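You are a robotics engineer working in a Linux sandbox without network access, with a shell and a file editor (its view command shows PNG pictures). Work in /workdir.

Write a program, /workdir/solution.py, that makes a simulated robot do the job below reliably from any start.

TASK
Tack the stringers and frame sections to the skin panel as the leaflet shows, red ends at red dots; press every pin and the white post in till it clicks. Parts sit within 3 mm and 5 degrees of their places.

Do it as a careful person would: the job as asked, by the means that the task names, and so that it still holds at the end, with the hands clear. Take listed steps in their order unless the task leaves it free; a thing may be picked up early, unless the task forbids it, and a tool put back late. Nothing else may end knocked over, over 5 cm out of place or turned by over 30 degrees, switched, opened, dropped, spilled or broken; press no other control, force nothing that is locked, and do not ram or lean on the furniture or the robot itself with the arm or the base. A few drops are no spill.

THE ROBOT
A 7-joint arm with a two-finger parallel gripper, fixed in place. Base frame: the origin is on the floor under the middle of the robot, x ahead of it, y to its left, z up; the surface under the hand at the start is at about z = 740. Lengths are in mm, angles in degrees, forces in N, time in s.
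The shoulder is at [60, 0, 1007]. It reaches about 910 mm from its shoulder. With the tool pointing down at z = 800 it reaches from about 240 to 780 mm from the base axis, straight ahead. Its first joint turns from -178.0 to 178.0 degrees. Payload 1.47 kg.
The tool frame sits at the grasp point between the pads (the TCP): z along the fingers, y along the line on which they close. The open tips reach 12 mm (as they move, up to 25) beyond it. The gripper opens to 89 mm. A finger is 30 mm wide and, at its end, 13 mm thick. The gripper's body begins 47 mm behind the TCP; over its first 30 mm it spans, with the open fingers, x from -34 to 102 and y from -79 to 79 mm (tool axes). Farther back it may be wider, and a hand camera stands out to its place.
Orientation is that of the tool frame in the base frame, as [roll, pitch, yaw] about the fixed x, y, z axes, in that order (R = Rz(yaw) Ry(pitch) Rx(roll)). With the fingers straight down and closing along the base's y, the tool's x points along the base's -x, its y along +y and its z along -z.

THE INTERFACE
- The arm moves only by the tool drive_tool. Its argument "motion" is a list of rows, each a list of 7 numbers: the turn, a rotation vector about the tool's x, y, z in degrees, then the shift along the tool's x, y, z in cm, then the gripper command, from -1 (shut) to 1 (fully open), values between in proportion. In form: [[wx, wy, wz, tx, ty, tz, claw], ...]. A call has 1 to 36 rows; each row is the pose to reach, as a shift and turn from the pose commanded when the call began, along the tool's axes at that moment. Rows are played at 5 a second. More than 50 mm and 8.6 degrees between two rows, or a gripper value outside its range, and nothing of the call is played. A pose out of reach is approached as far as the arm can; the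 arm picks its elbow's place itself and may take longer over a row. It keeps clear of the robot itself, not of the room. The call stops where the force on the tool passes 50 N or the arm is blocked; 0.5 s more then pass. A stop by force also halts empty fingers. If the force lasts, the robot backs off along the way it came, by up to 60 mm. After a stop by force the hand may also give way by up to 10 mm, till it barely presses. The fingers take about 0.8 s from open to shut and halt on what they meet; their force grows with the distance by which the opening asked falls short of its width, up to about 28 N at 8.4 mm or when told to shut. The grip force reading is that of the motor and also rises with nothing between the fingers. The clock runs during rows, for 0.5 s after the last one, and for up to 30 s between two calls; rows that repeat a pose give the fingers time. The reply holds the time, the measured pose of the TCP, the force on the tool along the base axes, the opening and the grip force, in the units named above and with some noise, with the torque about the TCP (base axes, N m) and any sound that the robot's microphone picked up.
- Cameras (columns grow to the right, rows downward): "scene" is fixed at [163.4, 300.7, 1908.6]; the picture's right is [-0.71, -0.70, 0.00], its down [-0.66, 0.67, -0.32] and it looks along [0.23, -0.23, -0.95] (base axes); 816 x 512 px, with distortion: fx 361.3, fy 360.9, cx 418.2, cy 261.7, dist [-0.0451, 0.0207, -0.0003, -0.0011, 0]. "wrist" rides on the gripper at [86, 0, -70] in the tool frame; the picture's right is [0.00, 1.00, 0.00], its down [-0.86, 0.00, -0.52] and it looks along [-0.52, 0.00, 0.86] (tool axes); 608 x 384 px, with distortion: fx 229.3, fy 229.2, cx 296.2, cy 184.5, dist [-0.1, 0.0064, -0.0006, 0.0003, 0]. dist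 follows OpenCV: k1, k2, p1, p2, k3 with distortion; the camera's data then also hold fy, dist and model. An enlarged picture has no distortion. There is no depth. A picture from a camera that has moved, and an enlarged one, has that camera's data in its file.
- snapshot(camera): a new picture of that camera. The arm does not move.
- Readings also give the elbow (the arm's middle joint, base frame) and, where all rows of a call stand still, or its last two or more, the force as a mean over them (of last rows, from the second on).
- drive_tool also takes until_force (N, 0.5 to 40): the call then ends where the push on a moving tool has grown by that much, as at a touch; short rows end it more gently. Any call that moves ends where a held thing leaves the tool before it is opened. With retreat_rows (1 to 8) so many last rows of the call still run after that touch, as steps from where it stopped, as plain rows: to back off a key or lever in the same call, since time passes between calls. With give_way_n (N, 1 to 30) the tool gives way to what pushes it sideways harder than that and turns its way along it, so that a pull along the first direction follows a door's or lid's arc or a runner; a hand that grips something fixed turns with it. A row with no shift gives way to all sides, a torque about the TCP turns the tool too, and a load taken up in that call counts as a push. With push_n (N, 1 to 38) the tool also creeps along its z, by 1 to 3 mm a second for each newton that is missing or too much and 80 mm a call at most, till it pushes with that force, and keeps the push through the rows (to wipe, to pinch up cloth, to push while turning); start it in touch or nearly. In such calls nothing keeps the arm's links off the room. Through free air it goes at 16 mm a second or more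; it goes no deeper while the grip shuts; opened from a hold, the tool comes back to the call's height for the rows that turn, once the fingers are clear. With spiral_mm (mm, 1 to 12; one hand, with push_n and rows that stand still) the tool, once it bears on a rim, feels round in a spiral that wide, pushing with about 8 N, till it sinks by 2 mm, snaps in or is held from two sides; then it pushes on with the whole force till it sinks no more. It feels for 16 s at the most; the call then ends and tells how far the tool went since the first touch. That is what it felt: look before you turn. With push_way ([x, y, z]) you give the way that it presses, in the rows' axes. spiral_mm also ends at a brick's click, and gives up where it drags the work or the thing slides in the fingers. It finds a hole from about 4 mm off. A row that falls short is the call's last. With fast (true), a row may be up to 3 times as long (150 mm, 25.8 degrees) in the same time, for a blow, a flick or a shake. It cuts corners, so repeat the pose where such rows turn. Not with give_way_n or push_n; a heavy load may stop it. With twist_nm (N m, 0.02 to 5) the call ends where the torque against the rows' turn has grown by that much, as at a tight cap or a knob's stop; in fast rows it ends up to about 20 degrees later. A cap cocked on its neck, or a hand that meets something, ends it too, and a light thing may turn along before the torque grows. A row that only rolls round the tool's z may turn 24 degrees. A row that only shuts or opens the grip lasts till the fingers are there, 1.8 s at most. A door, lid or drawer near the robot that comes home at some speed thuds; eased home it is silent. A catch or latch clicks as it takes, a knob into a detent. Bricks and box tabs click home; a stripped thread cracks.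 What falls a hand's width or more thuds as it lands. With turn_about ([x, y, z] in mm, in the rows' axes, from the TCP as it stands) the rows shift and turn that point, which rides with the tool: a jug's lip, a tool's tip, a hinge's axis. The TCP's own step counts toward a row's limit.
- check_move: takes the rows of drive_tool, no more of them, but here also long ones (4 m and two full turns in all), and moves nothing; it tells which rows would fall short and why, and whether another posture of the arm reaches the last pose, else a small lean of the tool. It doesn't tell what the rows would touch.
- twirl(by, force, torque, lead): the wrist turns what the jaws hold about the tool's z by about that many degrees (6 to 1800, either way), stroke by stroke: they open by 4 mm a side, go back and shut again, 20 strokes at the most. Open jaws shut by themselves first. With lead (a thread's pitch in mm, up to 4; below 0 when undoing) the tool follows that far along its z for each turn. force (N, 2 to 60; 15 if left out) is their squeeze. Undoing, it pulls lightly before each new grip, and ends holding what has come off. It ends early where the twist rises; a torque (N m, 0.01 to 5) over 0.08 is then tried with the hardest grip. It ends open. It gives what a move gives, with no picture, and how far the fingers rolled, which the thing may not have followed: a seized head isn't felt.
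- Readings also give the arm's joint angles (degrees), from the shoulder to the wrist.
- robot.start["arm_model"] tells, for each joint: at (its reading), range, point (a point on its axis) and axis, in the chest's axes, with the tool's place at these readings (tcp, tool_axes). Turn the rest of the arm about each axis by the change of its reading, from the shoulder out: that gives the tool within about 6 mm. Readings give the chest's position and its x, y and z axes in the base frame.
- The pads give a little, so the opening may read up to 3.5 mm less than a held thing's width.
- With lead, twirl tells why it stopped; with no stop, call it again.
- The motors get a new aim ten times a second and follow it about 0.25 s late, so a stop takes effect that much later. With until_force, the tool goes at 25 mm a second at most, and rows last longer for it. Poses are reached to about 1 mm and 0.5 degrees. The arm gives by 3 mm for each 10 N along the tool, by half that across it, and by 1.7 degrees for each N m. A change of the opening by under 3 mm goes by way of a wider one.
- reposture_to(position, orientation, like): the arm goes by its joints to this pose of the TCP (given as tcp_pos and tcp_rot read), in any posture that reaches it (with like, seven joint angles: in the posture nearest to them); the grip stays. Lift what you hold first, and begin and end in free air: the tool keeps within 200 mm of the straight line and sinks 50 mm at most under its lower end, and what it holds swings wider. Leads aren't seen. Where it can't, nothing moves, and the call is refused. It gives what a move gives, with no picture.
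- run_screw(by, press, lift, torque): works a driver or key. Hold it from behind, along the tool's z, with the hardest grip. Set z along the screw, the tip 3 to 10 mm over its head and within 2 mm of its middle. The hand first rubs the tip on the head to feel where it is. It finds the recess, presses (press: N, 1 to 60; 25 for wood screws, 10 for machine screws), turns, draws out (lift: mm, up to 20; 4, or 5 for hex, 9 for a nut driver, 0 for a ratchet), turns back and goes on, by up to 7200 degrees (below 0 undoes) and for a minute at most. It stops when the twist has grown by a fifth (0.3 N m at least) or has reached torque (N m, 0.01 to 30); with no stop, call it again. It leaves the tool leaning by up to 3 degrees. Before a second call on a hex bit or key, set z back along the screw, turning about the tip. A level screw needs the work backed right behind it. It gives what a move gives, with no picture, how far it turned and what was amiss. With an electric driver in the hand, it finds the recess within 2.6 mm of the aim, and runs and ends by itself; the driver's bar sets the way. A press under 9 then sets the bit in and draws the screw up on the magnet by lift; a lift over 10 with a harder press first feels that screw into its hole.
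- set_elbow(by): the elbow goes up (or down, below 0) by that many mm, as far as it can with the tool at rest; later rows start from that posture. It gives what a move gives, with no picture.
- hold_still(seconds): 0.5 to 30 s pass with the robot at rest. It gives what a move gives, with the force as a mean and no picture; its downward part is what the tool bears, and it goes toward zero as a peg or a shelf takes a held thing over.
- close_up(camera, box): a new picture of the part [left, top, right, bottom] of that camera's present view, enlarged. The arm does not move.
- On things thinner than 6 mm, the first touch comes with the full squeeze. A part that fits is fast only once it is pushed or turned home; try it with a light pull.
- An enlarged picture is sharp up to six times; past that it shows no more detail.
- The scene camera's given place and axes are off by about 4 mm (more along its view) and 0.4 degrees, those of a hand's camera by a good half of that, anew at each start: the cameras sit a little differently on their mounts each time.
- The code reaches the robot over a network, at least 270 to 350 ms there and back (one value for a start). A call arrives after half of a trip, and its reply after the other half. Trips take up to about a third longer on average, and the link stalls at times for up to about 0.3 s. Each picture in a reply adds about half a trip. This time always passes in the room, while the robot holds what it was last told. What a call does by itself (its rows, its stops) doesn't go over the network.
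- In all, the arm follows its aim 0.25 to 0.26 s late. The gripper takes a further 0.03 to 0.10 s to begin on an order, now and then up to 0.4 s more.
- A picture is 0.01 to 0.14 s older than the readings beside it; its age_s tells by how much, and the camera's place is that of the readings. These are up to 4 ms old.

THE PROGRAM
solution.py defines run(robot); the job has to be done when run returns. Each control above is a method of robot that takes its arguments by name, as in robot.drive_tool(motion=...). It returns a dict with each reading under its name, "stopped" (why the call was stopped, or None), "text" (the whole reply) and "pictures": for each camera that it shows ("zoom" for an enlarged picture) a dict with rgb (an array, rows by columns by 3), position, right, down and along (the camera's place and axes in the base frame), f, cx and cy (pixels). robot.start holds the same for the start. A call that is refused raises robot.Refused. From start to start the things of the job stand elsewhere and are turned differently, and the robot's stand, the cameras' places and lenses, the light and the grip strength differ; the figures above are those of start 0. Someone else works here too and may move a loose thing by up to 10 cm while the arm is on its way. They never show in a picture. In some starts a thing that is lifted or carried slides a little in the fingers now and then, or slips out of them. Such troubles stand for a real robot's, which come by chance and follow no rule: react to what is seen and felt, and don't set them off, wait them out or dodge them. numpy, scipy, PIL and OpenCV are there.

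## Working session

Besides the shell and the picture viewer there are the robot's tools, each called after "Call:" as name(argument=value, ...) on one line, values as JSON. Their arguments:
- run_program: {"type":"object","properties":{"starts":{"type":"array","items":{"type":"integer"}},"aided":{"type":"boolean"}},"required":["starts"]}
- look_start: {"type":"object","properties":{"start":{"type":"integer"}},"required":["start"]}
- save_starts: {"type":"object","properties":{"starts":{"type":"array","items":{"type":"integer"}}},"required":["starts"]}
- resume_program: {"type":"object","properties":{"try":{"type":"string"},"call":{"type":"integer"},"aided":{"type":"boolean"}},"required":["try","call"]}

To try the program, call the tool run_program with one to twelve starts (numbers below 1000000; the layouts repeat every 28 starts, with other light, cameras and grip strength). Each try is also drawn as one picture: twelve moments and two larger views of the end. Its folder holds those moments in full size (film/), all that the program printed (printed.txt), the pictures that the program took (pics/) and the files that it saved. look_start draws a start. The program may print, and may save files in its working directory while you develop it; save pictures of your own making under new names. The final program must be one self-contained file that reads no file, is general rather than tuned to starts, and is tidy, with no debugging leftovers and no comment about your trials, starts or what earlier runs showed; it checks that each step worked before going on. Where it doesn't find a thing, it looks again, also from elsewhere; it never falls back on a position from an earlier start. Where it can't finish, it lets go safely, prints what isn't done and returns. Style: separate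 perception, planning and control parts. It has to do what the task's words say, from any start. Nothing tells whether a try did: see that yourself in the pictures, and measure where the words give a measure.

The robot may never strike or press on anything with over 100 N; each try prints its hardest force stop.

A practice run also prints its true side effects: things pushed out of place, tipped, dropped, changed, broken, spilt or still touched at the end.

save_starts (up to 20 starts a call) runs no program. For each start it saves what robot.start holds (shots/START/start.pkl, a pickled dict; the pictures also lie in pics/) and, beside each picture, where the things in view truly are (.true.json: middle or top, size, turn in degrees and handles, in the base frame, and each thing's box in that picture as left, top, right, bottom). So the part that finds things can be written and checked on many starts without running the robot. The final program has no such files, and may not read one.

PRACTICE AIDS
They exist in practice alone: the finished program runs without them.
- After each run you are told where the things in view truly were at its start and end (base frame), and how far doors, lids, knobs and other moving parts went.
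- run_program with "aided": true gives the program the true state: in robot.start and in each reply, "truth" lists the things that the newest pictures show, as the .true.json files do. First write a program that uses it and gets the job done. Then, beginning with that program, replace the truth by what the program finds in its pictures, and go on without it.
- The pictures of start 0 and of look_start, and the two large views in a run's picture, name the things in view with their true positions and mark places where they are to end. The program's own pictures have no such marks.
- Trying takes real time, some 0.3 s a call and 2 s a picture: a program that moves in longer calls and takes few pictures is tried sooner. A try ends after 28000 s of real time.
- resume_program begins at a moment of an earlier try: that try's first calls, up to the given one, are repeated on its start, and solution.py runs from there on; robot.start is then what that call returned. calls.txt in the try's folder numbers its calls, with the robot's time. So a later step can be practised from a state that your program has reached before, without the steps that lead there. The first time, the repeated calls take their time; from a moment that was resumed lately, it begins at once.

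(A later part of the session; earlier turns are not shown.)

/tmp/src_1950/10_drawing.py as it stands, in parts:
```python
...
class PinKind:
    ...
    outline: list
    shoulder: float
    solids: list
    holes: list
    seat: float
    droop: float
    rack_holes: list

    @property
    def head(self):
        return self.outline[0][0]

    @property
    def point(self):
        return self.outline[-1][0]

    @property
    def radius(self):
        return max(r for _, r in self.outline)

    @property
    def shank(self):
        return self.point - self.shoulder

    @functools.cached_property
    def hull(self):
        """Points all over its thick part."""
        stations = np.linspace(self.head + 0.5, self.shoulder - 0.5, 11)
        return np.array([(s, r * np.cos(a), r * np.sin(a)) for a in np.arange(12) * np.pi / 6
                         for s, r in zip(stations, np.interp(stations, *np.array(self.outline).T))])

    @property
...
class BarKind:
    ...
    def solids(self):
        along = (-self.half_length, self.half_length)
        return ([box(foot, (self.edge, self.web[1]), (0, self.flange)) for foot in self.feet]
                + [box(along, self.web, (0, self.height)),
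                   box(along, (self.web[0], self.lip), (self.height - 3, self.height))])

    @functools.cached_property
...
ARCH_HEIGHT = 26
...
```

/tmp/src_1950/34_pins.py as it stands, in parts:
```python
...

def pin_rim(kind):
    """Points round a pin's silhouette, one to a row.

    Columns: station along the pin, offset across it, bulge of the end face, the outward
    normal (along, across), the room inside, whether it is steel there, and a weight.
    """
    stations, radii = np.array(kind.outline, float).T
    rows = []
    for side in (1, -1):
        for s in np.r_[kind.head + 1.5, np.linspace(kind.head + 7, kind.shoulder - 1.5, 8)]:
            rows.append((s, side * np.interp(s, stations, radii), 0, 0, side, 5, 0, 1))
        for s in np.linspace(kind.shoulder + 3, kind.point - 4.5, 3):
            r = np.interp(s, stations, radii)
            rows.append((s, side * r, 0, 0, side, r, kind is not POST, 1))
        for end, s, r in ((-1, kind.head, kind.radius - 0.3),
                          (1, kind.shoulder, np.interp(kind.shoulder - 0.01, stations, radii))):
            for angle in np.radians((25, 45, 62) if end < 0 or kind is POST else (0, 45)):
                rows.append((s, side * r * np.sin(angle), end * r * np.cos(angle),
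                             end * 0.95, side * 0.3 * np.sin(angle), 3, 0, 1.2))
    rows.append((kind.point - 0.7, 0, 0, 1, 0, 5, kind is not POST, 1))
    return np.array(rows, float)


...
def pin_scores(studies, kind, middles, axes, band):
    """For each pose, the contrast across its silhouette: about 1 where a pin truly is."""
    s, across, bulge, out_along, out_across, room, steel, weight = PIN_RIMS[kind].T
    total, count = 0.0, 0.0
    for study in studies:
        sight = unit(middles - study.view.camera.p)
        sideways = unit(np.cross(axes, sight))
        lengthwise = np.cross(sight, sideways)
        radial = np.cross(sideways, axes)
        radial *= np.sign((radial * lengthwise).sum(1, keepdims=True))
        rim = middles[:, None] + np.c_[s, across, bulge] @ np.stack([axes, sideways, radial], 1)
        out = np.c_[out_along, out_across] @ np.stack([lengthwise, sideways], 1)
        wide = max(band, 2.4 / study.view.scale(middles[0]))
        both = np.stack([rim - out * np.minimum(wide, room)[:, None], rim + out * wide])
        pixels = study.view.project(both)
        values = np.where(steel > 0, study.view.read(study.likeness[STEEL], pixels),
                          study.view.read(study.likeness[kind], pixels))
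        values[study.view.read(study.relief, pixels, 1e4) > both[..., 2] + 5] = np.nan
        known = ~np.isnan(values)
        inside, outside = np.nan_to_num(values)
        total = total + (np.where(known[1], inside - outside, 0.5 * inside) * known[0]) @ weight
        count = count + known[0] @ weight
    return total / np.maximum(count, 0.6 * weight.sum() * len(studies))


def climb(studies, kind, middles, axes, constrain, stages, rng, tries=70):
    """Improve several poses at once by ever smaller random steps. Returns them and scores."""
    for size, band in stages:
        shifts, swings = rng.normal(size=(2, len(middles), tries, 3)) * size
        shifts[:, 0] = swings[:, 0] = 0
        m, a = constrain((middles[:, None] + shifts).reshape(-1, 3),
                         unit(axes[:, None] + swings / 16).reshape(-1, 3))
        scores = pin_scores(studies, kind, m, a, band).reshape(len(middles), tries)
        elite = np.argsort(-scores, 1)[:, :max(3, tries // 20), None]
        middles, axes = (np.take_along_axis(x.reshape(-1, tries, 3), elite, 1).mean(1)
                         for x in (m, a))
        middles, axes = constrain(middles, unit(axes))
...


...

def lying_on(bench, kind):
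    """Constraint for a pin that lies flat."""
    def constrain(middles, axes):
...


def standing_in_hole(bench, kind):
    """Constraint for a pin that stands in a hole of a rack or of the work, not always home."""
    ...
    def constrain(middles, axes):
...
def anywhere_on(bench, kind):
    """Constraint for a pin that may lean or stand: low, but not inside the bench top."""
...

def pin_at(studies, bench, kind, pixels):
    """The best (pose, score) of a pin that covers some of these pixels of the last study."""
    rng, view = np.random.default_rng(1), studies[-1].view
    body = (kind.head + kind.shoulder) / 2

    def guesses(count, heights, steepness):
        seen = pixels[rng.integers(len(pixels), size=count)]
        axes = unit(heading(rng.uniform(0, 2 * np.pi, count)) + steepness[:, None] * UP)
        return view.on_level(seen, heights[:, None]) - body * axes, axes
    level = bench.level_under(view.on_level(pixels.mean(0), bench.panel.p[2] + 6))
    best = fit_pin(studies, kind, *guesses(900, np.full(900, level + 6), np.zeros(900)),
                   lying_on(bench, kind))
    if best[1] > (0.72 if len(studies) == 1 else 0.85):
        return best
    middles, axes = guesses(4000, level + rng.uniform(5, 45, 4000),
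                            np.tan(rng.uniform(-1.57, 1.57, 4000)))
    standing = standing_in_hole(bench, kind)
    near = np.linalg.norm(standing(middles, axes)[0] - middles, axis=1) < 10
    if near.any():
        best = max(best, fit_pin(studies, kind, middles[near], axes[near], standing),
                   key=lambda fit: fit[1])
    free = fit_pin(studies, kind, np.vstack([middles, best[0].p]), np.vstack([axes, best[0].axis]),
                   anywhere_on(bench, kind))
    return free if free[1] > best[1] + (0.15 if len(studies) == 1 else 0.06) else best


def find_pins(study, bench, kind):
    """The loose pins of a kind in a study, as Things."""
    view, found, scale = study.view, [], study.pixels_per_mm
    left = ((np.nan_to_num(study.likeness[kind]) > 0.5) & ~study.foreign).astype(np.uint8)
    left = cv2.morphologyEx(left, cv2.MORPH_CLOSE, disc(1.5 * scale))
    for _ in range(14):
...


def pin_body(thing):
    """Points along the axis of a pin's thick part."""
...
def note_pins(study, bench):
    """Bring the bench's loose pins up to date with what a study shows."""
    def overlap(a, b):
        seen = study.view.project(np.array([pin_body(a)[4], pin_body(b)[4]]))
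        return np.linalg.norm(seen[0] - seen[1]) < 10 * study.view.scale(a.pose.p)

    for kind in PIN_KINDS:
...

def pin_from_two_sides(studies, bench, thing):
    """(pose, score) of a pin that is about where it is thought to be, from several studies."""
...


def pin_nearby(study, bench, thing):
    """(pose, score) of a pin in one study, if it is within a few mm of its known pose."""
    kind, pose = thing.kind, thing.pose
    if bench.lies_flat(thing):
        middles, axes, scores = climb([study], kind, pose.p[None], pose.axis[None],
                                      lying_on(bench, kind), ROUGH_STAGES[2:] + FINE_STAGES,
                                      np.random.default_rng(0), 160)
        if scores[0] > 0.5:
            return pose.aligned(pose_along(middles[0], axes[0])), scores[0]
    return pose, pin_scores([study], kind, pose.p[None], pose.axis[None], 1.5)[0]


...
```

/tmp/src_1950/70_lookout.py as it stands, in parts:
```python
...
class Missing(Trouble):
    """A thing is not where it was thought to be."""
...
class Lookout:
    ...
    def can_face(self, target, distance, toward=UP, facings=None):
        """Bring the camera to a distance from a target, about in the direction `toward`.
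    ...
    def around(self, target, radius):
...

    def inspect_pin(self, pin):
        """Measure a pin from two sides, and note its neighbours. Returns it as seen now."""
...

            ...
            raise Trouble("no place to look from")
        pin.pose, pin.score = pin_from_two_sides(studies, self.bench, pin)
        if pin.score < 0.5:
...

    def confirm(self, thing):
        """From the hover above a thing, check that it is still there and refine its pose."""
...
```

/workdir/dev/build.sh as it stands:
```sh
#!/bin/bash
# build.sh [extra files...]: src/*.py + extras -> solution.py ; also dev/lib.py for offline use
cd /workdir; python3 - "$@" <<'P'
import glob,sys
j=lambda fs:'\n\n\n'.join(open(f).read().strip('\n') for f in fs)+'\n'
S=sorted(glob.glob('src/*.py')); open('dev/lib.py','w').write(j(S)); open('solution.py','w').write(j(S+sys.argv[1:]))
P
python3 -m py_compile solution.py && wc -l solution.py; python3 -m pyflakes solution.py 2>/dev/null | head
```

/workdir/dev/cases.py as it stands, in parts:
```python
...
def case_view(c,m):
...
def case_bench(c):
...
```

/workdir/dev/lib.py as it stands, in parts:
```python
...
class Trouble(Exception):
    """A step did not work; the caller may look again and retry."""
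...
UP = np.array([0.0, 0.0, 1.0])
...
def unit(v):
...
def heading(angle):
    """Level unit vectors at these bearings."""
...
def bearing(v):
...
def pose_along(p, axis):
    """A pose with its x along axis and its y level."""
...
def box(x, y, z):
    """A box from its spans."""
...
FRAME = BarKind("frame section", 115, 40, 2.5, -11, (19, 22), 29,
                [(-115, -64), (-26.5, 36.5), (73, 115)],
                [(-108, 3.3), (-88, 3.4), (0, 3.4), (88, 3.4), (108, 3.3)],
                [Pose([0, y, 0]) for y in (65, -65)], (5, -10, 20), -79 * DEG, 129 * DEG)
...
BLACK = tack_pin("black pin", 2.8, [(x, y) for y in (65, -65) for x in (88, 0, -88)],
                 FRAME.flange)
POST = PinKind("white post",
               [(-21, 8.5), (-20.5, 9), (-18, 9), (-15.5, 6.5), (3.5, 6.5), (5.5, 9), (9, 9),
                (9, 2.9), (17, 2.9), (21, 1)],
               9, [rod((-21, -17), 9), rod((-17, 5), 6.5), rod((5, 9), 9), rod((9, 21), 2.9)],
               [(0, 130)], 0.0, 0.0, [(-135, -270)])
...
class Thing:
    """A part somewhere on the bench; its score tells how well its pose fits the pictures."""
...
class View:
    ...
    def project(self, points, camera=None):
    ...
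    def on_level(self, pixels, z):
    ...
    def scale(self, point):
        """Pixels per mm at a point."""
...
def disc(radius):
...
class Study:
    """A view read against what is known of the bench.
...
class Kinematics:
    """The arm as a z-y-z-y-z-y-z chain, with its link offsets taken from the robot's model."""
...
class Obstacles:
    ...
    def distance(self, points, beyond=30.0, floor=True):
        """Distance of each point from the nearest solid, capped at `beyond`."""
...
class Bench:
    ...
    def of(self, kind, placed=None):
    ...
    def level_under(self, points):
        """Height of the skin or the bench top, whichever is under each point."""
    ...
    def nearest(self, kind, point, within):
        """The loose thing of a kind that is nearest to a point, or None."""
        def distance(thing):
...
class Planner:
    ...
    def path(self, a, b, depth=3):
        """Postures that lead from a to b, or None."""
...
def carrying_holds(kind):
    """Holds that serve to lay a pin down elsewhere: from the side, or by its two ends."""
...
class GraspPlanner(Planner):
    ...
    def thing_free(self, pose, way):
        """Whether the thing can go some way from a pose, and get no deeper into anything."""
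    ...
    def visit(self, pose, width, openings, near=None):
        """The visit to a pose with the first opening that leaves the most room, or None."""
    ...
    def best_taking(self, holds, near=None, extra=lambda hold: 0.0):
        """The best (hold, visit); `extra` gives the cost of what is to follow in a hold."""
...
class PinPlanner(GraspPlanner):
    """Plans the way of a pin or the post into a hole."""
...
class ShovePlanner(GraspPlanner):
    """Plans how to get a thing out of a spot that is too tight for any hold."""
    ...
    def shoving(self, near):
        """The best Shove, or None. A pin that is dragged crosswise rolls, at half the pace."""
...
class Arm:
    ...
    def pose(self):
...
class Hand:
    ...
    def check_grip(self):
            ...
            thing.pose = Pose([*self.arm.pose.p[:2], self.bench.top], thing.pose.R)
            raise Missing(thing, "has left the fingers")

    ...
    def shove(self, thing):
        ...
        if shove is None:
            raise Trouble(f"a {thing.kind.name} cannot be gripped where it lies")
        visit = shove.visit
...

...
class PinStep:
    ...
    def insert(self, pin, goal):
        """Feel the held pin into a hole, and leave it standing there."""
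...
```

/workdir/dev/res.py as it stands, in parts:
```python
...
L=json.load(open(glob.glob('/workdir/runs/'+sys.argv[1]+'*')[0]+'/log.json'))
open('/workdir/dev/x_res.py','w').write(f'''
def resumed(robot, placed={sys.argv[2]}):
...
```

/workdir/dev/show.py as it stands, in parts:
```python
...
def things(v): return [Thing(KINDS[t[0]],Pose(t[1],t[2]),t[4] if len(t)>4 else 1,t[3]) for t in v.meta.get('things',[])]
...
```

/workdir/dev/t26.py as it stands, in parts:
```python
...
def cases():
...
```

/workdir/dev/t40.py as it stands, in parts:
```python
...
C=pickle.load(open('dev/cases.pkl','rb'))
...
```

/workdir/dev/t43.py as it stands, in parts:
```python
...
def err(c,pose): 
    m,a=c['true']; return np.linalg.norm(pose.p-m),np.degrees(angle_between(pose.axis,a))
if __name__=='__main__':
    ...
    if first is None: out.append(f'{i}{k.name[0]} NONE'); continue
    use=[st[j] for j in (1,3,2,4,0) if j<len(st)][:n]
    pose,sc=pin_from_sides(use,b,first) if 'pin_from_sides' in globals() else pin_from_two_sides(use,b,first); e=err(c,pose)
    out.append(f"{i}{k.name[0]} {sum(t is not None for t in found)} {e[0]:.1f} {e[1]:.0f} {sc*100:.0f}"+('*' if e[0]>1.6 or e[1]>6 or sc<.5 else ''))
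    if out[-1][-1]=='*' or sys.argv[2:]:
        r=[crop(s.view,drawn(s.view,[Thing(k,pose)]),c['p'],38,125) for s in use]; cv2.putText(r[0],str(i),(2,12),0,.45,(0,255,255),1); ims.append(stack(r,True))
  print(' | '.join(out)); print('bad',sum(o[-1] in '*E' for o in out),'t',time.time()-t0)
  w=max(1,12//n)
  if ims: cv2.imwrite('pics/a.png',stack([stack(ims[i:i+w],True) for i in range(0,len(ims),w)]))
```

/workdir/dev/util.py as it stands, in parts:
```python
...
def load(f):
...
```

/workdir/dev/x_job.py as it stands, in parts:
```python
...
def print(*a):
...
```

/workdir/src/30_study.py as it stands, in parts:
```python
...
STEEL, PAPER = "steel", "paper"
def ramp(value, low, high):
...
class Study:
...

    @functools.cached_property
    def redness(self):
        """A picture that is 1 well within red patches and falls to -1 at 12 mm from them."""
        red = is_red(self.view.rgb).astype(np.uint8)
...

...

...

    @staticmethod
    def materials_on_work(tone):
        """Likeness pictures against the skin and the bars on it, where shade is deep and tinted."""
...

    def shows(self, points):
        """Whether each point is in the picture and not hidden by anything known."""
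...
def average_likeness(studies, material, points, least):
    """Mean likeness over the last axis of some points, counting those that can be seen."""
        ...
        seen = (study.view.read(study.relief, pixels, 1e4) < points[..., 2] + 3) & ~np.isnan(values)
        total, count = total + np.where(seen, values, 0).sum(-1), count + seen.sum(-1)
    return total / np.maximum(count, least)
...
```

View /workdir/pics/a.png

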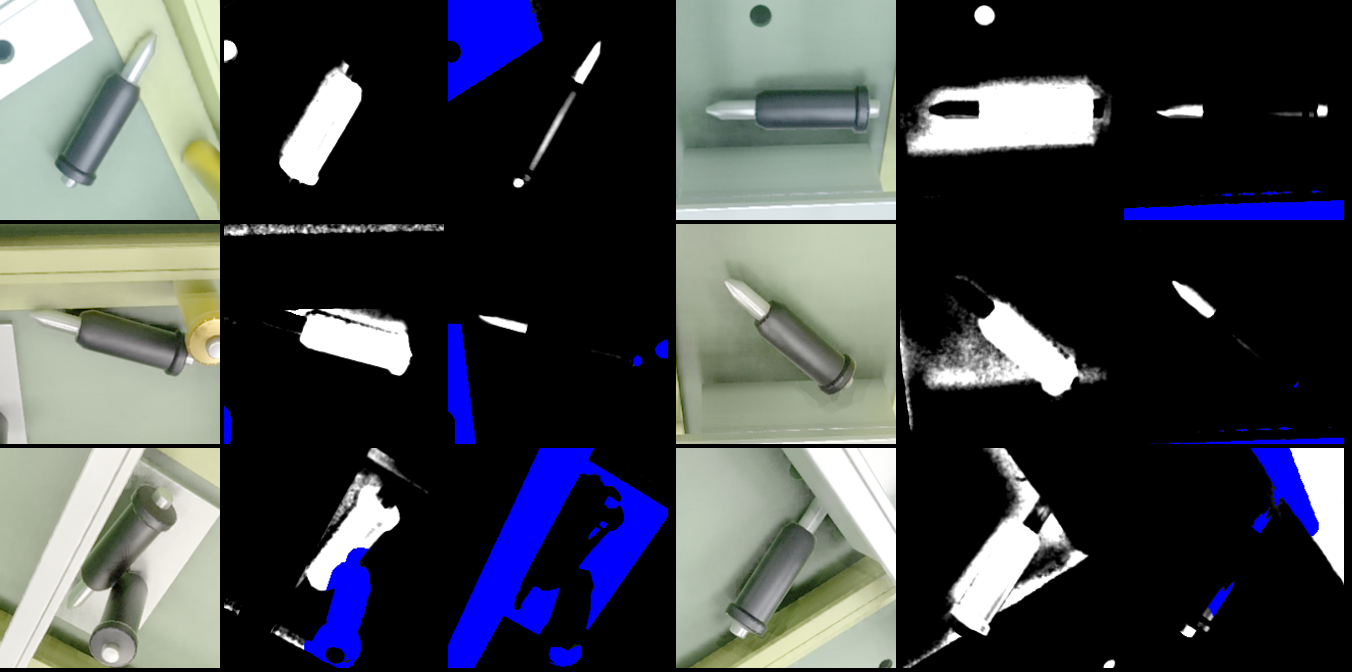

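```bash
cd /workdir; cat > /tmp/e2.py <<'E'
import sys; sys.path.insert(0,'/workdir/dev'); from ed import *
cut('30_study.py','    @staticmethod\n    def materials_on_work','    def shows(self','''    def materials_on_work(self, tone):
        """Likeness pictures against the skin and the bars on it, where shade is deep and tinted.

        Black goes beyond 1, so that a black pin still stands out from its own shadow.
        """
        light, red, yellow = np.moveaxis(tone, -1, 0)
        pale = ramp(0.6 * red - 0.8 * yellow, -0.01, 0.08) * ramp(light, -1.2, -0.8)
        thin = cv2.morphologyEx(light.astype(np.float32), cv2.MORPH_TOPHAT, disc(4 * self.pixels_per_mm))
        return {BLACK: 4 * ramp(-light - 3 * yellow, 1.55, 3.2), POST: pale,
                STEEL: np.maximum(pale, ramp(thin, 0.15, 0.45) * ramp(light, -1.7, -1.3)
                                  * ramp(-yellow, -0.15, -0.05))}

''')
sub('34_pins.py','''        total = total + (np.where(known[1], inside - outside, 0.5 * inside) * known[0]) @ weight
''','''        contrast = np.where(known[1], np.clip(inside - outside, -1, 1), 0.5 * np.minimum(inside, 1))
        total = total + (contrast * known[0]) @ weight
''')
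sub('/workdir/dev/t43.py','''    use=[st[j] for j in (1,3,2,4,0) if j<len(st)][:n]
''','''    order=sorted(range(len(st)),key=lambda j:(-round(2*st[j].shows(Thing(k,pose_along(*c['true'])).corners+2*UP).mean()+.3),(1,3,2,4,0).index(j)))[:n]
    order.sort(key=lambda j:found[j].score if found[j] else 0); use=[st[j] for j in order]; first=found[order[-1]] or first
''')
E
python3 /tmp/e2.py; dev/build.sh; (python3 dev/t43.py 2 | tail -2 > /tmp/o2 &);  python3 dev/t43.py 4 | tail -2; sleep 3; cat /tmp/o2
```

```text
2906 solution.py
0g 5 0.6 2 57 | 1g 5 0.7 0 63 | 2g 5 0.3 0 55 | 3g 5 1.1 1 56 | 4b 5 1.4 2 60 | 5b 5 19.8 62 43* | 6b 4 14.3 127 48* | 7g 5 0.9 1 64 | 8g 5 0.5 1 67 | 9g 5 0.4 1 72 | 10b 4 1.7 4 45* | 11b 3 0.8 2 45* | 12b 5 2.6 1 60* | 13b 4 0.6 4 62 | 14b 3 1.3 5 58 | 15b 4 2.3 1 56* | 16g 5 1.0 0 69 | 17g 5 0.6 1 71 | 18b 5 1.1 5 67 | 19b 3 2.1 7 63* | 20b 4 0.6 7 58* | 21g 5 0.4 1 67 | 22g 3 0.9 2 46* | 23g 3 0.5 1 59 | 24g 3 0.2 1 67 | 25g 5 0.7 1 70 | 26g 5 0.5 1 62 | 27b 5 0.8 1 57 | 28b 3 24.0 170 39* | 29b 2 1.2 2 45* | 30b 5 0.9 1 72 | 31b 5 1.5 10 54* | 32b 3 0.5 13 40* | 33b 3 2.2 4 48* | 34b 5 1.7 1 52* | 35w 4 12.0 177 58* | 36g 5 0.3 1 70 | 37g 5 0.6 0 68 | 38g 5 0.5 1 63 | 39g 3 0.4 1 73 | 40b 5 1.3 3 48* | 41b 5 6.2 25 52* | 42b 5 1.4 2 52 | 43b 4 1.2 5 63 | 44g 5 0.1 0 54 | 45g 5 1.5 1 74 | 46g 5 1.5 1 76 | 47b 4 1.6 1 63 | 48b 4 1.8 1 59* | 49b 5 2.0 4 50* | 50b 5 2.7 6 62* | 51b 3 2.9 7 72* | 52b 2 5.9 22 63* | 53b 3 6.3 18 79* | 54b 4 1.3 3 77 | 55b 3 2.6 11 67* | 56b 3 1.7 2 63*
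bad 26 t 0.19562959671020508
0g 5 1.1 8 74* | 1g 5 1.1 0 61 | 2g 5 2.2 0 60* | 3g 5 1.0 1 61 | 4b 5 2.3 1 70* | 5b 5 22.2 92 40* | 6b 4 16.7 121 58* | 7g 5 19.0 51 56* | 8g 5 0.2 1 72 | 9g 5 0.4 1 72 | 10b 4 9.9 22 90* | 11b 3 11.7 27 90* | 12b 5 1.8 4 66* | 13b 4 8.6 56 60* | 14b 3 2.6 6 60* | 15b 4 8.4 91 58* | 16g 5 1.1 1 68 | 17g 5 0.8 1 86 | 18b 5 10.8 116 68* | 19b 3 2.1 7 59* | 20b 4 10.2 158 55* | 21g 5 0.9 1 66 | 22g 3 0.7 3 44* | 23g 3 0.4 2 62 | 24g 3 0.3 1 68 | 25g 5 1.1 1 73 | 26g 5 0.4 1 67 | 27b 5 15.3 106 71* | 28b 3 18.8 132 56* | 29b 2 1.3 3 83 | 30b 5 0.9 1 74 | 31b 5 5.4 67 63* | 32b 3 0.8 13 58* | 33b 3 3.0 4 52* | 34b 5 2.0 10 70* | 35w 4 11.6 177 65* | 36g 5 1.1 3 72 | 37g 5 0.6 1 67 | 38g 5 0.7 1 72 | 39g 3 0.4 1 70 | 40b 5 1.8 4 61* | 41b 5 3.8 1 62* | 42b 5 1.8 2 68* | 43b 4 6.5 14 78* | 44g 5 0.3 0 58 | 45g 5 0.4 1 75 | 46g 5 1.2 2 78 | 47b 4 1.1 1 58 | 48b 4 1.8 1 68* | 49b 5 1.6 2 55 | 50b 5 6.1 16 64* | 51b 3 3.1 7 72* | 52b 2 15.7 150 59* | 53b 3 5.0 18 77* | 54b 4 1.6 4 79 | 55b 3 2.5 15 74* | 56b 3 1.7 72 64*
bad 34 t 0.1458747386932373
```

```bash
cd /workdir; sed -i "s/c\['p'\],38,125)/c['p'],38,125 if not sys.argv[2:] else 300)/; s/w=max(1,12\/\/n)/w=max(1,12\/\/n) if not sys.argv[2:] else 1/" dev/t43.py; sed -i "s/    out.append(f\"{i}{k.name\[0\]} {sum/    if sys.argv[2:]: print(i,pose_along(*c['true']).local(pose.p).round(1),pose_along(*c['true']).local(c['p']).round(1),[round(float(pin_scores([s],k,x.p[None],x.axis[None],.8)[0]),2) for x in (pose,pose_along(*c['true'])) for s in use])\n&/" dev/t43.py; python3 dev/t43.py 4 12 49 48
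```

```text
12 [ 2.4 -0.   0.8] [ 0.7 -0.1  0.7] [0.41, 0.72, 0.7, 0.56, 0.47, 0.62, 0.47, 0.44]
48 [1.5 0.7 0.7] [0.3 0.4 0.7] [0.41, 0.47, 0.74, 0.77, 0.41, 0.6, 0.58, 0.47]
49 [1.9 0.2 0.6] [0.7 0.6 0.5] [0.51, 0.54, 0.63, 0.32, 0.45, 0.4, 0.45, 0.49]
12b 5 2.6 1 60* | 48b 4 1.8 1 59* | 49b 5 2.0 4 50*
bad 3 t 0.2912886142730713
```

View /workdir/pics/a.png

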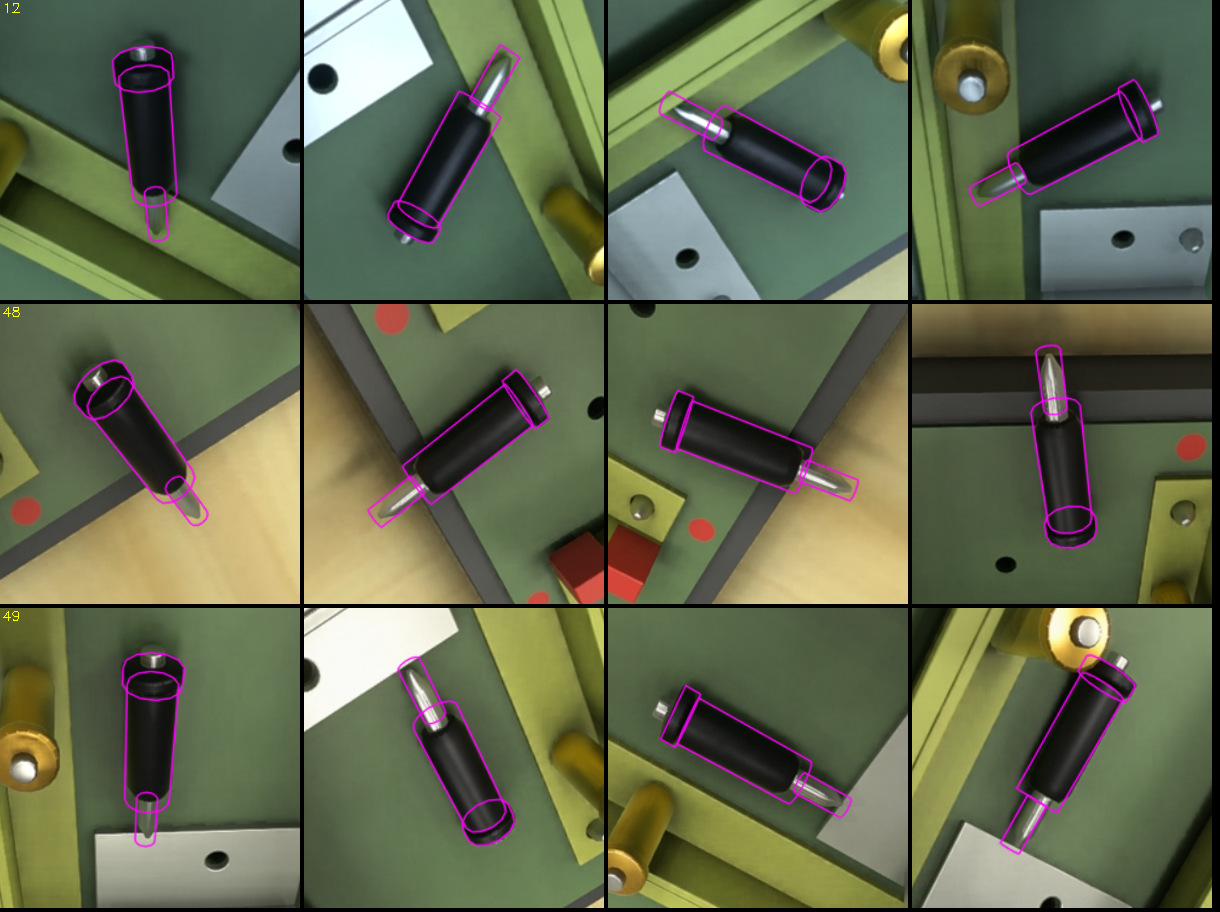

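```bash
cd /workdir; cat > /tmp/e3.py <<'E'
import sys; sys.path.insert(0,'/workdir/dev'); from ed import *
cut('34_pins.py','def climb(','def lying_on','''def climb(rate, middles, axes, constrain, stages, rng, tries=70):
    """Improve several poses at once by ever smaller random steps. Returns them and their rates."""
    for size, band in stages:
        shifts, swings = rng.normal(size=(2, len(middles), tries, 3)) * size
        shifts[:, 0] = swings[:, 0] = 0
        m, a = constrain((middles[:, None] + shifts).reshape(-1, 3),
                         unit(axes[:, None] + swings / 16).reshape(-1, 3))
        elite = np.argsort(-rate(m, a, band).reshape(-1, tries), 1)[:, :max(3, tries // 20), None]
        middles, axes = (np.take_along_axis(x.reshape(-1, tries, 3), elite, 1).mean(1)
                         for x in (m, a))
        middles, axes = constrain(middles, unit(axes))
    return middles, axes, rate(middles, axes, stages[-1][1])


ROUGH_STAGES = [(3, 3), (2, 2.5), (1.3, 2), (0.8, 1.5)]
FINE_STAGES = [(1, 1.5), (0.7, 1.2), (0.5, 1), (0.3, 0.8), (0.2, 0.8), (0.1, 0.8)]


def fit_pin(rate, kind, middles, axes, constrain, starts=5):
    """The best (pose, score) that can be reached from some guesses, either way round."""
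    rng = np.random.default_rng(0)
    middles, axes = constrain(middles, axes)
    best = np.argsort(-rate(middles, axes, 3.0))[:starts]
    middles, axes, scores = climb(rate, middles[best], axes[best], constrain, ROUGH_STAGES, rng)
    middle, axis = middles[scores.argmax()], axes[scores.argmax()]
    middles = np.array([middle, middle + axis * (kind.head + kind.shoulder)])
    middles, axes, scores = climb(rate, middles, np.array([axis, -axis]), constrain,
                                  ROUGH_STAGES[2:] + FINE_STAGES, rng, 160)
    return pose_along(middles[scores.argmax()], axes[scores.argmax()]), scores.max()


def rate_at_rest(studies, bench, kind):
    """Rates poses by the pictures, less for those that hover or sink into known things."""
    obstacles = bench.obstacles(bench.of(kind, placed=False))
    stations, radii = kind.beads.T
    front = stations > kind.balance

    def rate(middles, axes, band):
        beads = middles[:, None] + stations[:, None] * axes[:, None]
        room = obstacles.distance(beads, 20) - radii
        sunk = np.maximum(-room.min(1) - 1, 0)
        hover = np.maximum(np.maximum(room[:, front].min(1), room[:, ~front].min(1)) - 3, 0)
        return (pin_scores(studies, kind, middles, axes, band) - np.minimum(0.04 * sunk, 0.2)
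                - np.minimum(0.02 * hover, 0.12) * (abs(axes[:, 2]) < 0.99))
    return rate


''')
cut('34_pins.py','def pin_at(','def find_pins','''def pin_at(studies, bench, kind, pixels):
    """The best (pose, score) of a pin that covers some of these pixels of the last study."""
    rng, view = np.random.default_rng(1), studies[-1].view
    level = bench.level_under(view.on_level(pixels.mean(0), bench.panel.p[2] + 6))
    rate = rate_at_rest(studies, bench, kind)

    def seen_at(heights):
        return view.on_level(pixels[rng.integers(len(pixels), size=len(heights))],
                             level + heights[:, None])

    def guesses(points, slopes):
        axes = unit(heading(rng.uniform(0, 2 * np.pi, len(points))) + np.tan(slopes)[:, None] * UP)
        return points - kind.balance * axes, axes
    best = fit_pin(rate, kind, *guesses(seen_at(np.full(900, 6.0)), np.zeros(900)),
                   lying_on(bench, kind))
    if best[1] > (0.72 if len(studies) == 1 else 0.85):
        return best
    points = seen_at(rng.uniform(5, 45, 4000 * len(studies)))
    points = points[np.argsort(-average_likeness(studies, kind, points[:, None], len(studies) - 0.5))]
    middles, axes = guesses(points[:4000], rng.uniform(-1.57, 1.57, 4000))
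    standing = standing_in_hole(bench, kind)
    near = np.linalg.norm(standing(middles, axes)[0] - middles, axis=1) < 10
    if near.any():
        best = max(best, fit_pin(functools.partial(pin_scores, studies, kind), kind, middles[near],
                                 axes[near], standing), key=lambda fit: fit[1])
    free = fit_pin(rate, kind, np.vstack([middles, best[0].p]), np.vstack([axes, best[0].axis]),
                   anywhere_on(bench, kind), 4 * len(studies) + 1)
    return free if free[1] > best[1] + 0.15 / len(studies) ** 1.3 else best


''')
sub('34_pins.py','''        middles, axes, scores = climb([study], kind, pose.p[None], pose.axis[None],
                                      lying_on(bench, kind), ROUGH_STAGES[2:] + FINE_STAGES,
                                      np.random.default_rng(0), 160)''','''        middles, axes, scores = climb(rate, pose.p[None], pose.axis[None], lying_on(bench, kind),
                                      ROUGH_STAGES[2:] + FINE_STAGES, np.random.default_rng(0), 160)''',
'''    kind, pose = thing.kind, thing.pose
    if bench.lies_flat''','''    kind, pose = thing.kind, thing.pose
    rate = functools.partial(pin_scores, [study], kind)
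    if bench.lies_flat''','pin_scores([study], kind, pose.p[None], pose.axis[None], 1.5)[0]','rate(pose.p[None], pose.axis[None], 1.5)[0]',
'def pin_from_two_sides','def pin_from_sides')
sub('70_lookout.py','pin_from_two_sides','pin_from_sides')
sub('10_drawing.py','''    @functools.cached_property
    def hull(self):
        """Points all over its thick part."""''','''    @property
    def balance(self):
        return (self.head + self.shoulder) / 2

    @functools.cached_property
    def beads(self):
        """Rows of (x, radius): balls along its axis that fill it but for its sharp edges."""
        thick = np.linspace(self.head + 4, self.shoulder - 4, 8)
        stations = np.r_[thick, np.linspace(self.shoulder + 3, self.point - 2, 3)]
        radii = np.interp(stations, *np.array(self.outline).T)
        radii[:8] = np.minimum(self.radius - 1, np.minimum(thick - self.head, self.shoulder - thick) + 1)
        return np.c_[stations, radii]

    @functools.cached_property
    def hull(self):
        """Points all over its thick part."""''')
sub('30_study.py','np.where(seen, values, 0).sum(-1)','np.where(seen, np.minimum(values, 1), 0).sum(-1)')
sub('/workdir/dev/t43.py','np.linalg.norm(pose.p-m)',"np.linalg.norm(pose.p-c['p'])","e[0]>1.6 or e[1]>6 or sc<.5","e[0]>2.2 or e[1]>8 or sc<.4","print(' | '.join(out))","print(' | '.join(o for o in out if o[-1] in '*E' or sys.argv[2:]),sorted(int(o.rstrip('*').split()[-1]) for o in out if o[-1]!='E')[:8])")
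E
python3 /tmp/e3.py; sed -i 's/(kind.head + kind.shoulder) \/ 2/kind.balance/' src/50_grasps.py; grep -n "climb(\|fit_pin(" src/*.py | grep -v 34_pins; dev/build.sh; (python3 dev/t43.py 3 | tail -2 > /tmp/o2 &); sleep 8;  python3 dev/t43.py 4 | tail -2; cat /tmp/o2
```

```text
2937 solution.py
5b 4 11.7 172 47* | 6b 3 11.2 165 41* | 19b 4 2.2 7 63* | 20b 4 1.3 9 57* | 28b 3 2.7 4 41* | 31b 5 1.3 10 52* | 32b 5 21.0 105 35* | 33b 2 2.4 4 42* | 41b 5 2.5 5 52* | 51b 3 2.4 4 75* | 55b 4 1.7 9 64* [35, 41, 41, 42, 45, 45, 45, 47]
bad 11 t 0.41889023780822754
4b 5 2.2 1 65* | 5b 4 11.2 171 47* | 6b 3 10.4 34 33* | 19b 4 2.7 5 62* | 20b 4 1.3 11 52* | 28b 3 11.1 44 42* | 31b 5 1.4 11 52* | 32b 5 24.6 104 41* | 33b 2 2.3 4 48* | 50b 5 3.5 7 61* | 51b 3 2.4 4 75* | 54b 4 15.7 175 61* [33, 41, 42, 43, 47, 48, 48, 48]
bad 12 t 0.44377899169921875
```

View /workdir/pics/a.png

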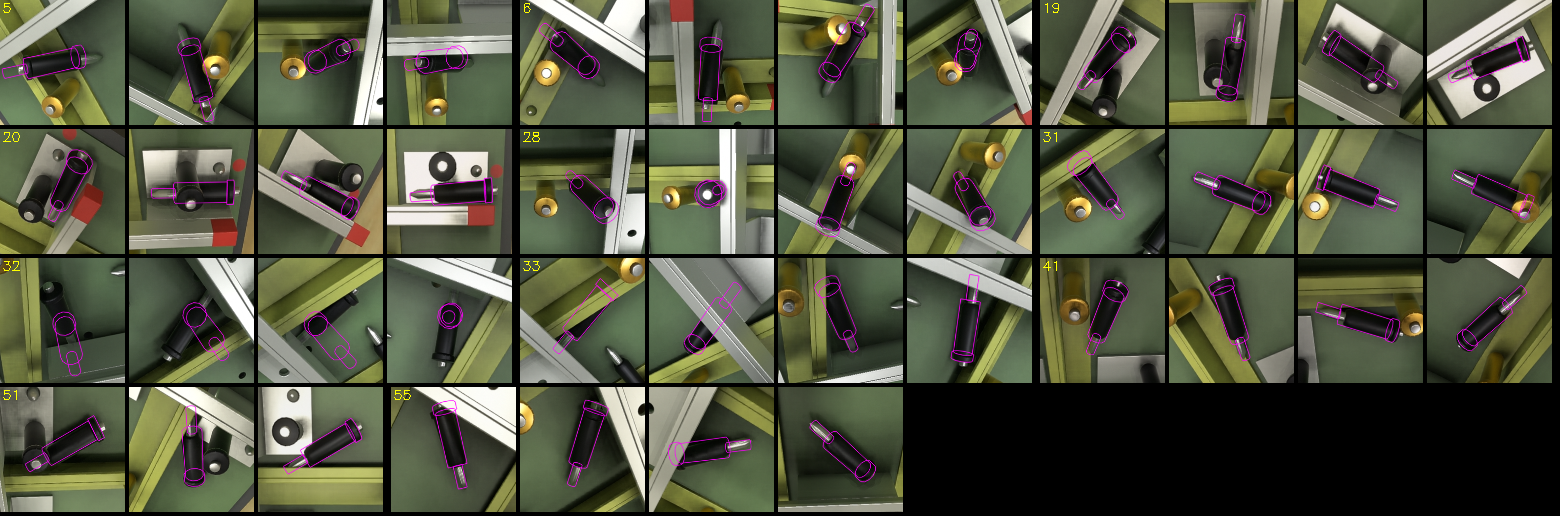

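```bash
cd /workdir; grep -n "solids\[" src/*.py; cat > /tmp/e4.py <<'E'
import sys; sys.path.insert(0,'/workdir/dev'); from ed import *
sub('10_drawing.py','''        return ([box(foot, (self.edge, self.web[1]), (0, self.flange)) for foot in self.feet]
                + [box(along, self.web, (0, self.height)),
                   box(along, (self.web[0], self.lip), (self.height - 3, self.height))])''','''        return ([box(foot, (self.edge, self.web[1]), (0, self.flange)) for foot in self.feet]
                + [box(foot, self.web, (0, self.height)) for foot in self.feet]
                + [box(along, self.web, (ARCH_HEIGHT, self.height))] * (len(self.feet) > 1)
                + [box(along, (self.web[0], self.lip), (self.height - 3, self.height))])''','''    @property
    def solids(self):
        along =''','''    @functools.cached_property
    def solids(self):
        along =''')
sub('34_pins.py','''    rows.append((kind.point - 0.7, 0, 0, 1, 0, 5, kind is not POST, 1))
''','''        rows.append((kind.head + 3, side * kind.radius, 0, 0, side, 5, 0, 1))
    rows.append((kind.point - 0.7, 0, 0, 1, 0, 5, kind is not POST, 1))
    if kind is not POST:
        rows.append((kind.head - PLUNGER, 0, -2, -1, 0, 1.5, 1, 1.5))
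''','def pin_rim(kind):','PLUNGER = 3.0\n\n\ndef pin_rim(kind):')
E
python3 /tmp/e4.py; dev/build.sh;  python3 dev/t43.py 4 | tail -2;  s=61; cat runs/050_start$s/notes.txt | tr '\n' '~' | sed 's/~ *\(gold\|black\|white\)/ \1/g' | tr '~' '\n' | grep -E "CASE|GAVE|CHAOS" | sed -E 's/TROUBLE a (gold pin|black pin|white post)/T!/g; s/FURTHER a (gold pin|black pin|white post)/F!/g; s/has left the fingers/left/g; s/cannot be gripped where it lies/ungrippable/; s/ m [-0-9. ]+@[0-9]+;//g; s/ in [-0-9. ]+@[0-9]+;//g; s/(gold|black|white) +-?[0-9]+ -?[0-9]+ -?[0-9]+ 100//' | cut -c1-210 | sed -n 6,22p
```

```text
2944 solution.py
6b 4 11.6 156 35* | 13b 3 2.8 7 57* | 28b 2 2.5 5 55* | 31b 5 1.3 10 50* | 32b 5 2.4 7 27* | 33b 1 1.9 3 40* | 41b 5 2.4 4 50* | 55b 4 1.5 9 66* [27, 35, 40, 42, 44, 46, 47, 47]
bad 8 t 0.43760061264038086
CHAOS black 62 -113 112 @709; T! left @711; search 1 @718; 
CASE 30.8 -97.1 6.2 -5 -2 @735;   S 1.6 0.9 26 @735; grip 14.1 @743;  black 40 -259 -16 75 D 0.3 1.2 26 @759; grip 13.7 @767; 
CHAOS black 62 -53 112 @772; T! left @774; search 1 @781; 
CASE 52.9 -23.2 26.0 -132 -63 @797;   S 2.2 1.6 26 @797; grip 12.7 @805; T! left @809; search 1 @816;  black 218 -335 -16 83 D 0.3 2.5 26 @822; grip 14.4 @830; 
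CHAOS black -44 28 113 @836; T! left @838; search 2 @845; 
CASE -103.1 -38.0 6.2 2 -2 @862;   S 2.2 1.9 26 @862; grip 14.1 @871;  black 39 -257 -16 78 D 0.3 0.9 26 @886; grip 13.7 @894; 
CHAOS black -39 147 112 @899; T! left @901; search 2 @908; 
CASE -80.9 168.0 6.2 -137 -2 @925;   D 0.0 3.4 19 @925; grip 5.7 @933; T! was not gripped @936; search 2 @944; 
CASE -80.9 167.0 6.2 -138 -2 @962;   S 0.6 1.0 26 @962; grip 13.6 @970;  black -80 260 -16 72 X @986; T! ungrippable @986; search 1 @993;  black -188 -149 -16 67 D 0.3 3.2 26 @1002; grip 14.5 @1012; 
CHAOS black 21 -41 112 @1017; T! left @1019; search 2 @1026; 
CASE 32.9 -18.1 7.0 -31 -10 @1043;   S 2.2 0.9 19 @1043; grip 0.2 @1051; T! was not gripped @1054; search 2 @1062; 
CASE 32.9 -18.1 7.0 -30 -10 @1079;   S 2.2 1.0 19 @1079; grip 0.2 @1088; T! was not gripped @1091; search 2 @1099;  black 95 -432 -16 75 S 0.0 0.4 26 @1105; grip 14.5 @1113;  black 38 -255 -16 77 D 0.3 1.5 26 @
CASE 32.9 -18.1 7.0 -31 -11 @1175;   S 2.5 1.4 19 @1175; grip 0.0 @1183; T! was not gripped @1186; search 2 @1193;  black 175 -272 -16 73 S 0.0 0.5 26 @1199; grip 14.1 @1207;  black 41 -265 -16 76 D 0.0 1.6 26 
CASE 32.9 -18.1 7.0 -31 -11 @1329;   S 2.5 1.4 19 @1329; grip 0.0 @1337; T! was not gripped @1340; search 2 @1347; 
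CASE 32.9 -18.1 7.0 -31 -11 @1365;   S 2.2 4.9 19 @1365; grip 0.0 @1373; T! was not gripped @1376; search 2 @1384; 
CASE -18.2 -49.1 7.0 -57 -12 @1400;   X @1400; shove True 0 52.9 -35.6 @1400; T! was not gripped @1408; search 2 @1415; 
CASE -18.2 -49.1 7.0 -57 -12 @1431;   X @1431; shove True 0 30.0 -132.9 @1431; T! was not gripped @1440; search 2 @1447;  black -80 260 -16 70 D 0.3 0.6 26 @1453; grip 14.2 @1462; T! does not find its hole @150
```

```bash
cd /workdir; cat > /tmp/e5.py <<'E'
import sys; sys.path.insert(0,'/workdir/dev'); from ed import *
sub('34_pins.py','''        seen = study.view.project(np.array([pin_body(a)[4], pin_body(b)[4]]))
        return np.linalg.norm(seen[0] - seen[1]) < 10 * study.view.scale(a.pose.p)
''','''        first, second = (study.view.project(pin_body(pin)) for pin in (a, b))
        apart = np.linalg.norm(first[:, None] - second, axis=2) / study.view.scale(a.pose.p)
        return apart[4, 4] < 10 or (apart.min(1) < 5).mean() > 0.5
''')
cut('70_lookout.py','    def inspect_pin','    def confirm','''    def sight_lines(self, pin):
        """Directions to see a pin from: the freest first, then those that differ from them."""
        across = pose_along(pin.pose.p, pin.pose.axis).R[:, 1]
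        across *= np.sign(across @ (self.arm.pose.p - pin.pose.p)) or 1
        lean = 0.5 + 0.3 * abs(pin.pose.axis[2])
        angles = bearing(across) + np.radians([0, 180, 90, -90, 45, -135, 135, -45])
        lines = np.vstack([unit(UP + lean * heading(angles)), UP])
        sight = pin_body(pin)[:, None, None] + np.arange(8, 60, 4)[:, None, None] * lines
        blocked = self.bench.obstacles([pin]).distance(sight).min(1) < 3
        cost = blocked.mean(0) + 0.01 * np.arange(len(lines))
        for _ in lines:
            best = lines[cost.argmin()]
            cost[cost.argmin()] = np.inf
            cost += 0.5 * ramp(lines @ best, 0.8, 1)
            yield best

    def inspect_pin(self, pin):
        """Measure a pin from two sides, or from four where it is hard to make out.

        Its neighbours are noted too. Returns it as seen now.
        """
        on_work = self.bench.level_under(pin.pose.p) > self.bench.top
        showing, others = [], []
        for toward in self.sight_lines(pin):
            if not self.can_face(pin.pose.p, 200, toward):
                continue
            study = Study(self.around(pin.pose.p, 75), self.bench)
            note_pins(study, self.bench)
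            seen = self.bench.nearest(pin.kind, pin.pose.p, 30)
            if seen is None and not on_work:
                raise Missing(pin)
            (others if seen in (None, pin) else showing).append(study)
            pin, studies = seen or pin, others + showing
            if len(studies) == 4 or (len(studies) == 2 and not on_work):
                pin.pose, pin.score = pin_from_sides(studies, self.bench, pin)
                if len(studies) == 4 or pin.score > 0.6:
                    break
        else:
            if not others + showing:
                raise Trouble("no place to look from")
            pin.pose, pin.score = pin_from_sides(others + showing, self.bench, pin)
        if pin.score < (0.3 if on_work else 0.45):
            raise Missing(pin)
        self.bench.things = [thing for thing in self.bench.things if thing.placed
                             or np.linalg.norm(thing.pose.p - pin.pose.p) > 9 + 9 * on_work
                             or thing.kind is not pin.kind] + [pin]
        return pin

''')
E
python3 /tmp/e5.py; dev/build.sh; cat > dev/t45.py <<'E'
import sys,time; sys.path.insert(0,'dev')
from t40 import *
for i,c in enumerate(C):
    b=case_bench(c); k=KINDS[c['kind']]; b.wood=c['wood'].copy()
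    st=[Study(case_view(c,m),b) for m in c['V']]
    t=Thing(k,pose_along(*c['true'])); rate=rate_at_rest(st,b,k)
    pose,sc=fit_pin(rate,k,c['p'][None],c['true'][1][None],anywhere_on(b,k))
    if np.linalg.norm(pose.p-c['p'])>4: pose=t.pose
    flat=pose_along(*lying_on(b,k)(pose.p[None],pose.axis[None]))if 0 else pose_along(*[x[0] for x in lying_on(b,k)(pose.p[None],pose.axis[None])])
    c['fit']=(flat if abs(c['p'][2]-flat.p[2])<.7 and abs(c['R'][2,0]+.04)<.045 else pose); c['fit']=(c['fit'].p,c['fit'].axis)
pickle.dump(C,open('dev/cases.pkl','wb'))
E
python3 dev/t45.py; cat > dev/t46.py <<'E'
import sys,time; sys.path.insert(0,'dev')
from t40 import *
kin={}
def setup(i):
    c=C[i]; b=case_bench(c); s=int(c['run'].split('start')[1])%28
    st=pickle.load(open(f'/workdir/shots/{s}/start.pkl','rb')); pin=Thing(KINDS[c['kind']],pose_along(*c['fit'])); b.things.append(pin)
    return Kinematics(st),b,pin,np.radians(st['joint angles'])
if __name__=='__main__':
  for i in map(int,sys.argv[1:]) if sys.argv[1:] else range(len(C)):
    kin,b,pin,q=setup(i); tag=''; t0=time.time()
    for _ in range(3):
        g=PinPlanner(kin,b,pin); h,v=g.best_taking(carrying_holds(pin.kind),q) if g.thing_free(pin.pose,45*UP) else (None,None)
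        if h: tag+='%.1f'%h.cost; break
        sh=ShovePlanner(kin,b,pin).shoving(q)
        if sh is None: tag+='X'; break
        tag+='P' if sh.visit.opening else 'D' if sh.on_top else 'R'; pin.pose=sh.result
    print(f'{i}{pin.kind.name[0]}',tag,end=' | ',flush=True)
E
ls shots; time python3 dev/t46.py
```

```text
2968 solution.py
0
1
10
11
12
13
2
28
3
34
35
4
5
56
6
7
8
9
0g P0.6 | 1g 0.2 | 2g 0.9 | 3g 0.3 | 4b 0.9 | 5b D0.2 | 6b D0.2 | 7g 0.4 | 8g 0.0 | 9g 0.0 | 10b 0.2 | 11b 0.2 | 12b 0.2 | 13b D0.9 | 14b D1.6 | 15b X | 16g 2.0 | 17g 1.9 | 18b 2.2 | 19b X | 20b P2.2 | 21g 0.2 | 22g D0.0 | 23g P2.0 | 24g 1.9 | 25g 0.0 | 26g 0.0 | 27b 1.6 | 28b X | 29b P1.9 | 30b 0.2 | 31b X | 32b D0.2 | 33b X | 34b 0.7 | 35w X | 36g 0.0 | 37g 0.9 | 38g D2.0 | 39g 1.9 | 40b 0.6 | 41b 3.5 | 42b DDP | 43b X | 44g 0.2 | 45g 0.9 | 46g 0.2 | 47b 0.2 | 48b 0.7 | 49b 2.2 | 50b D0.3 | 51b D0.2 | 52b 0.6 | 53b 2.2 | 54b X | 55b D0.9 | 56b 0.9 | 
real	3m11.137s
user	3m9.804s
sys	0m1.436s
```

```bash
cd /workdir
dev/build.sh dev/x_log.py dev/x_job.py
```

```text
3055 solution.py
```

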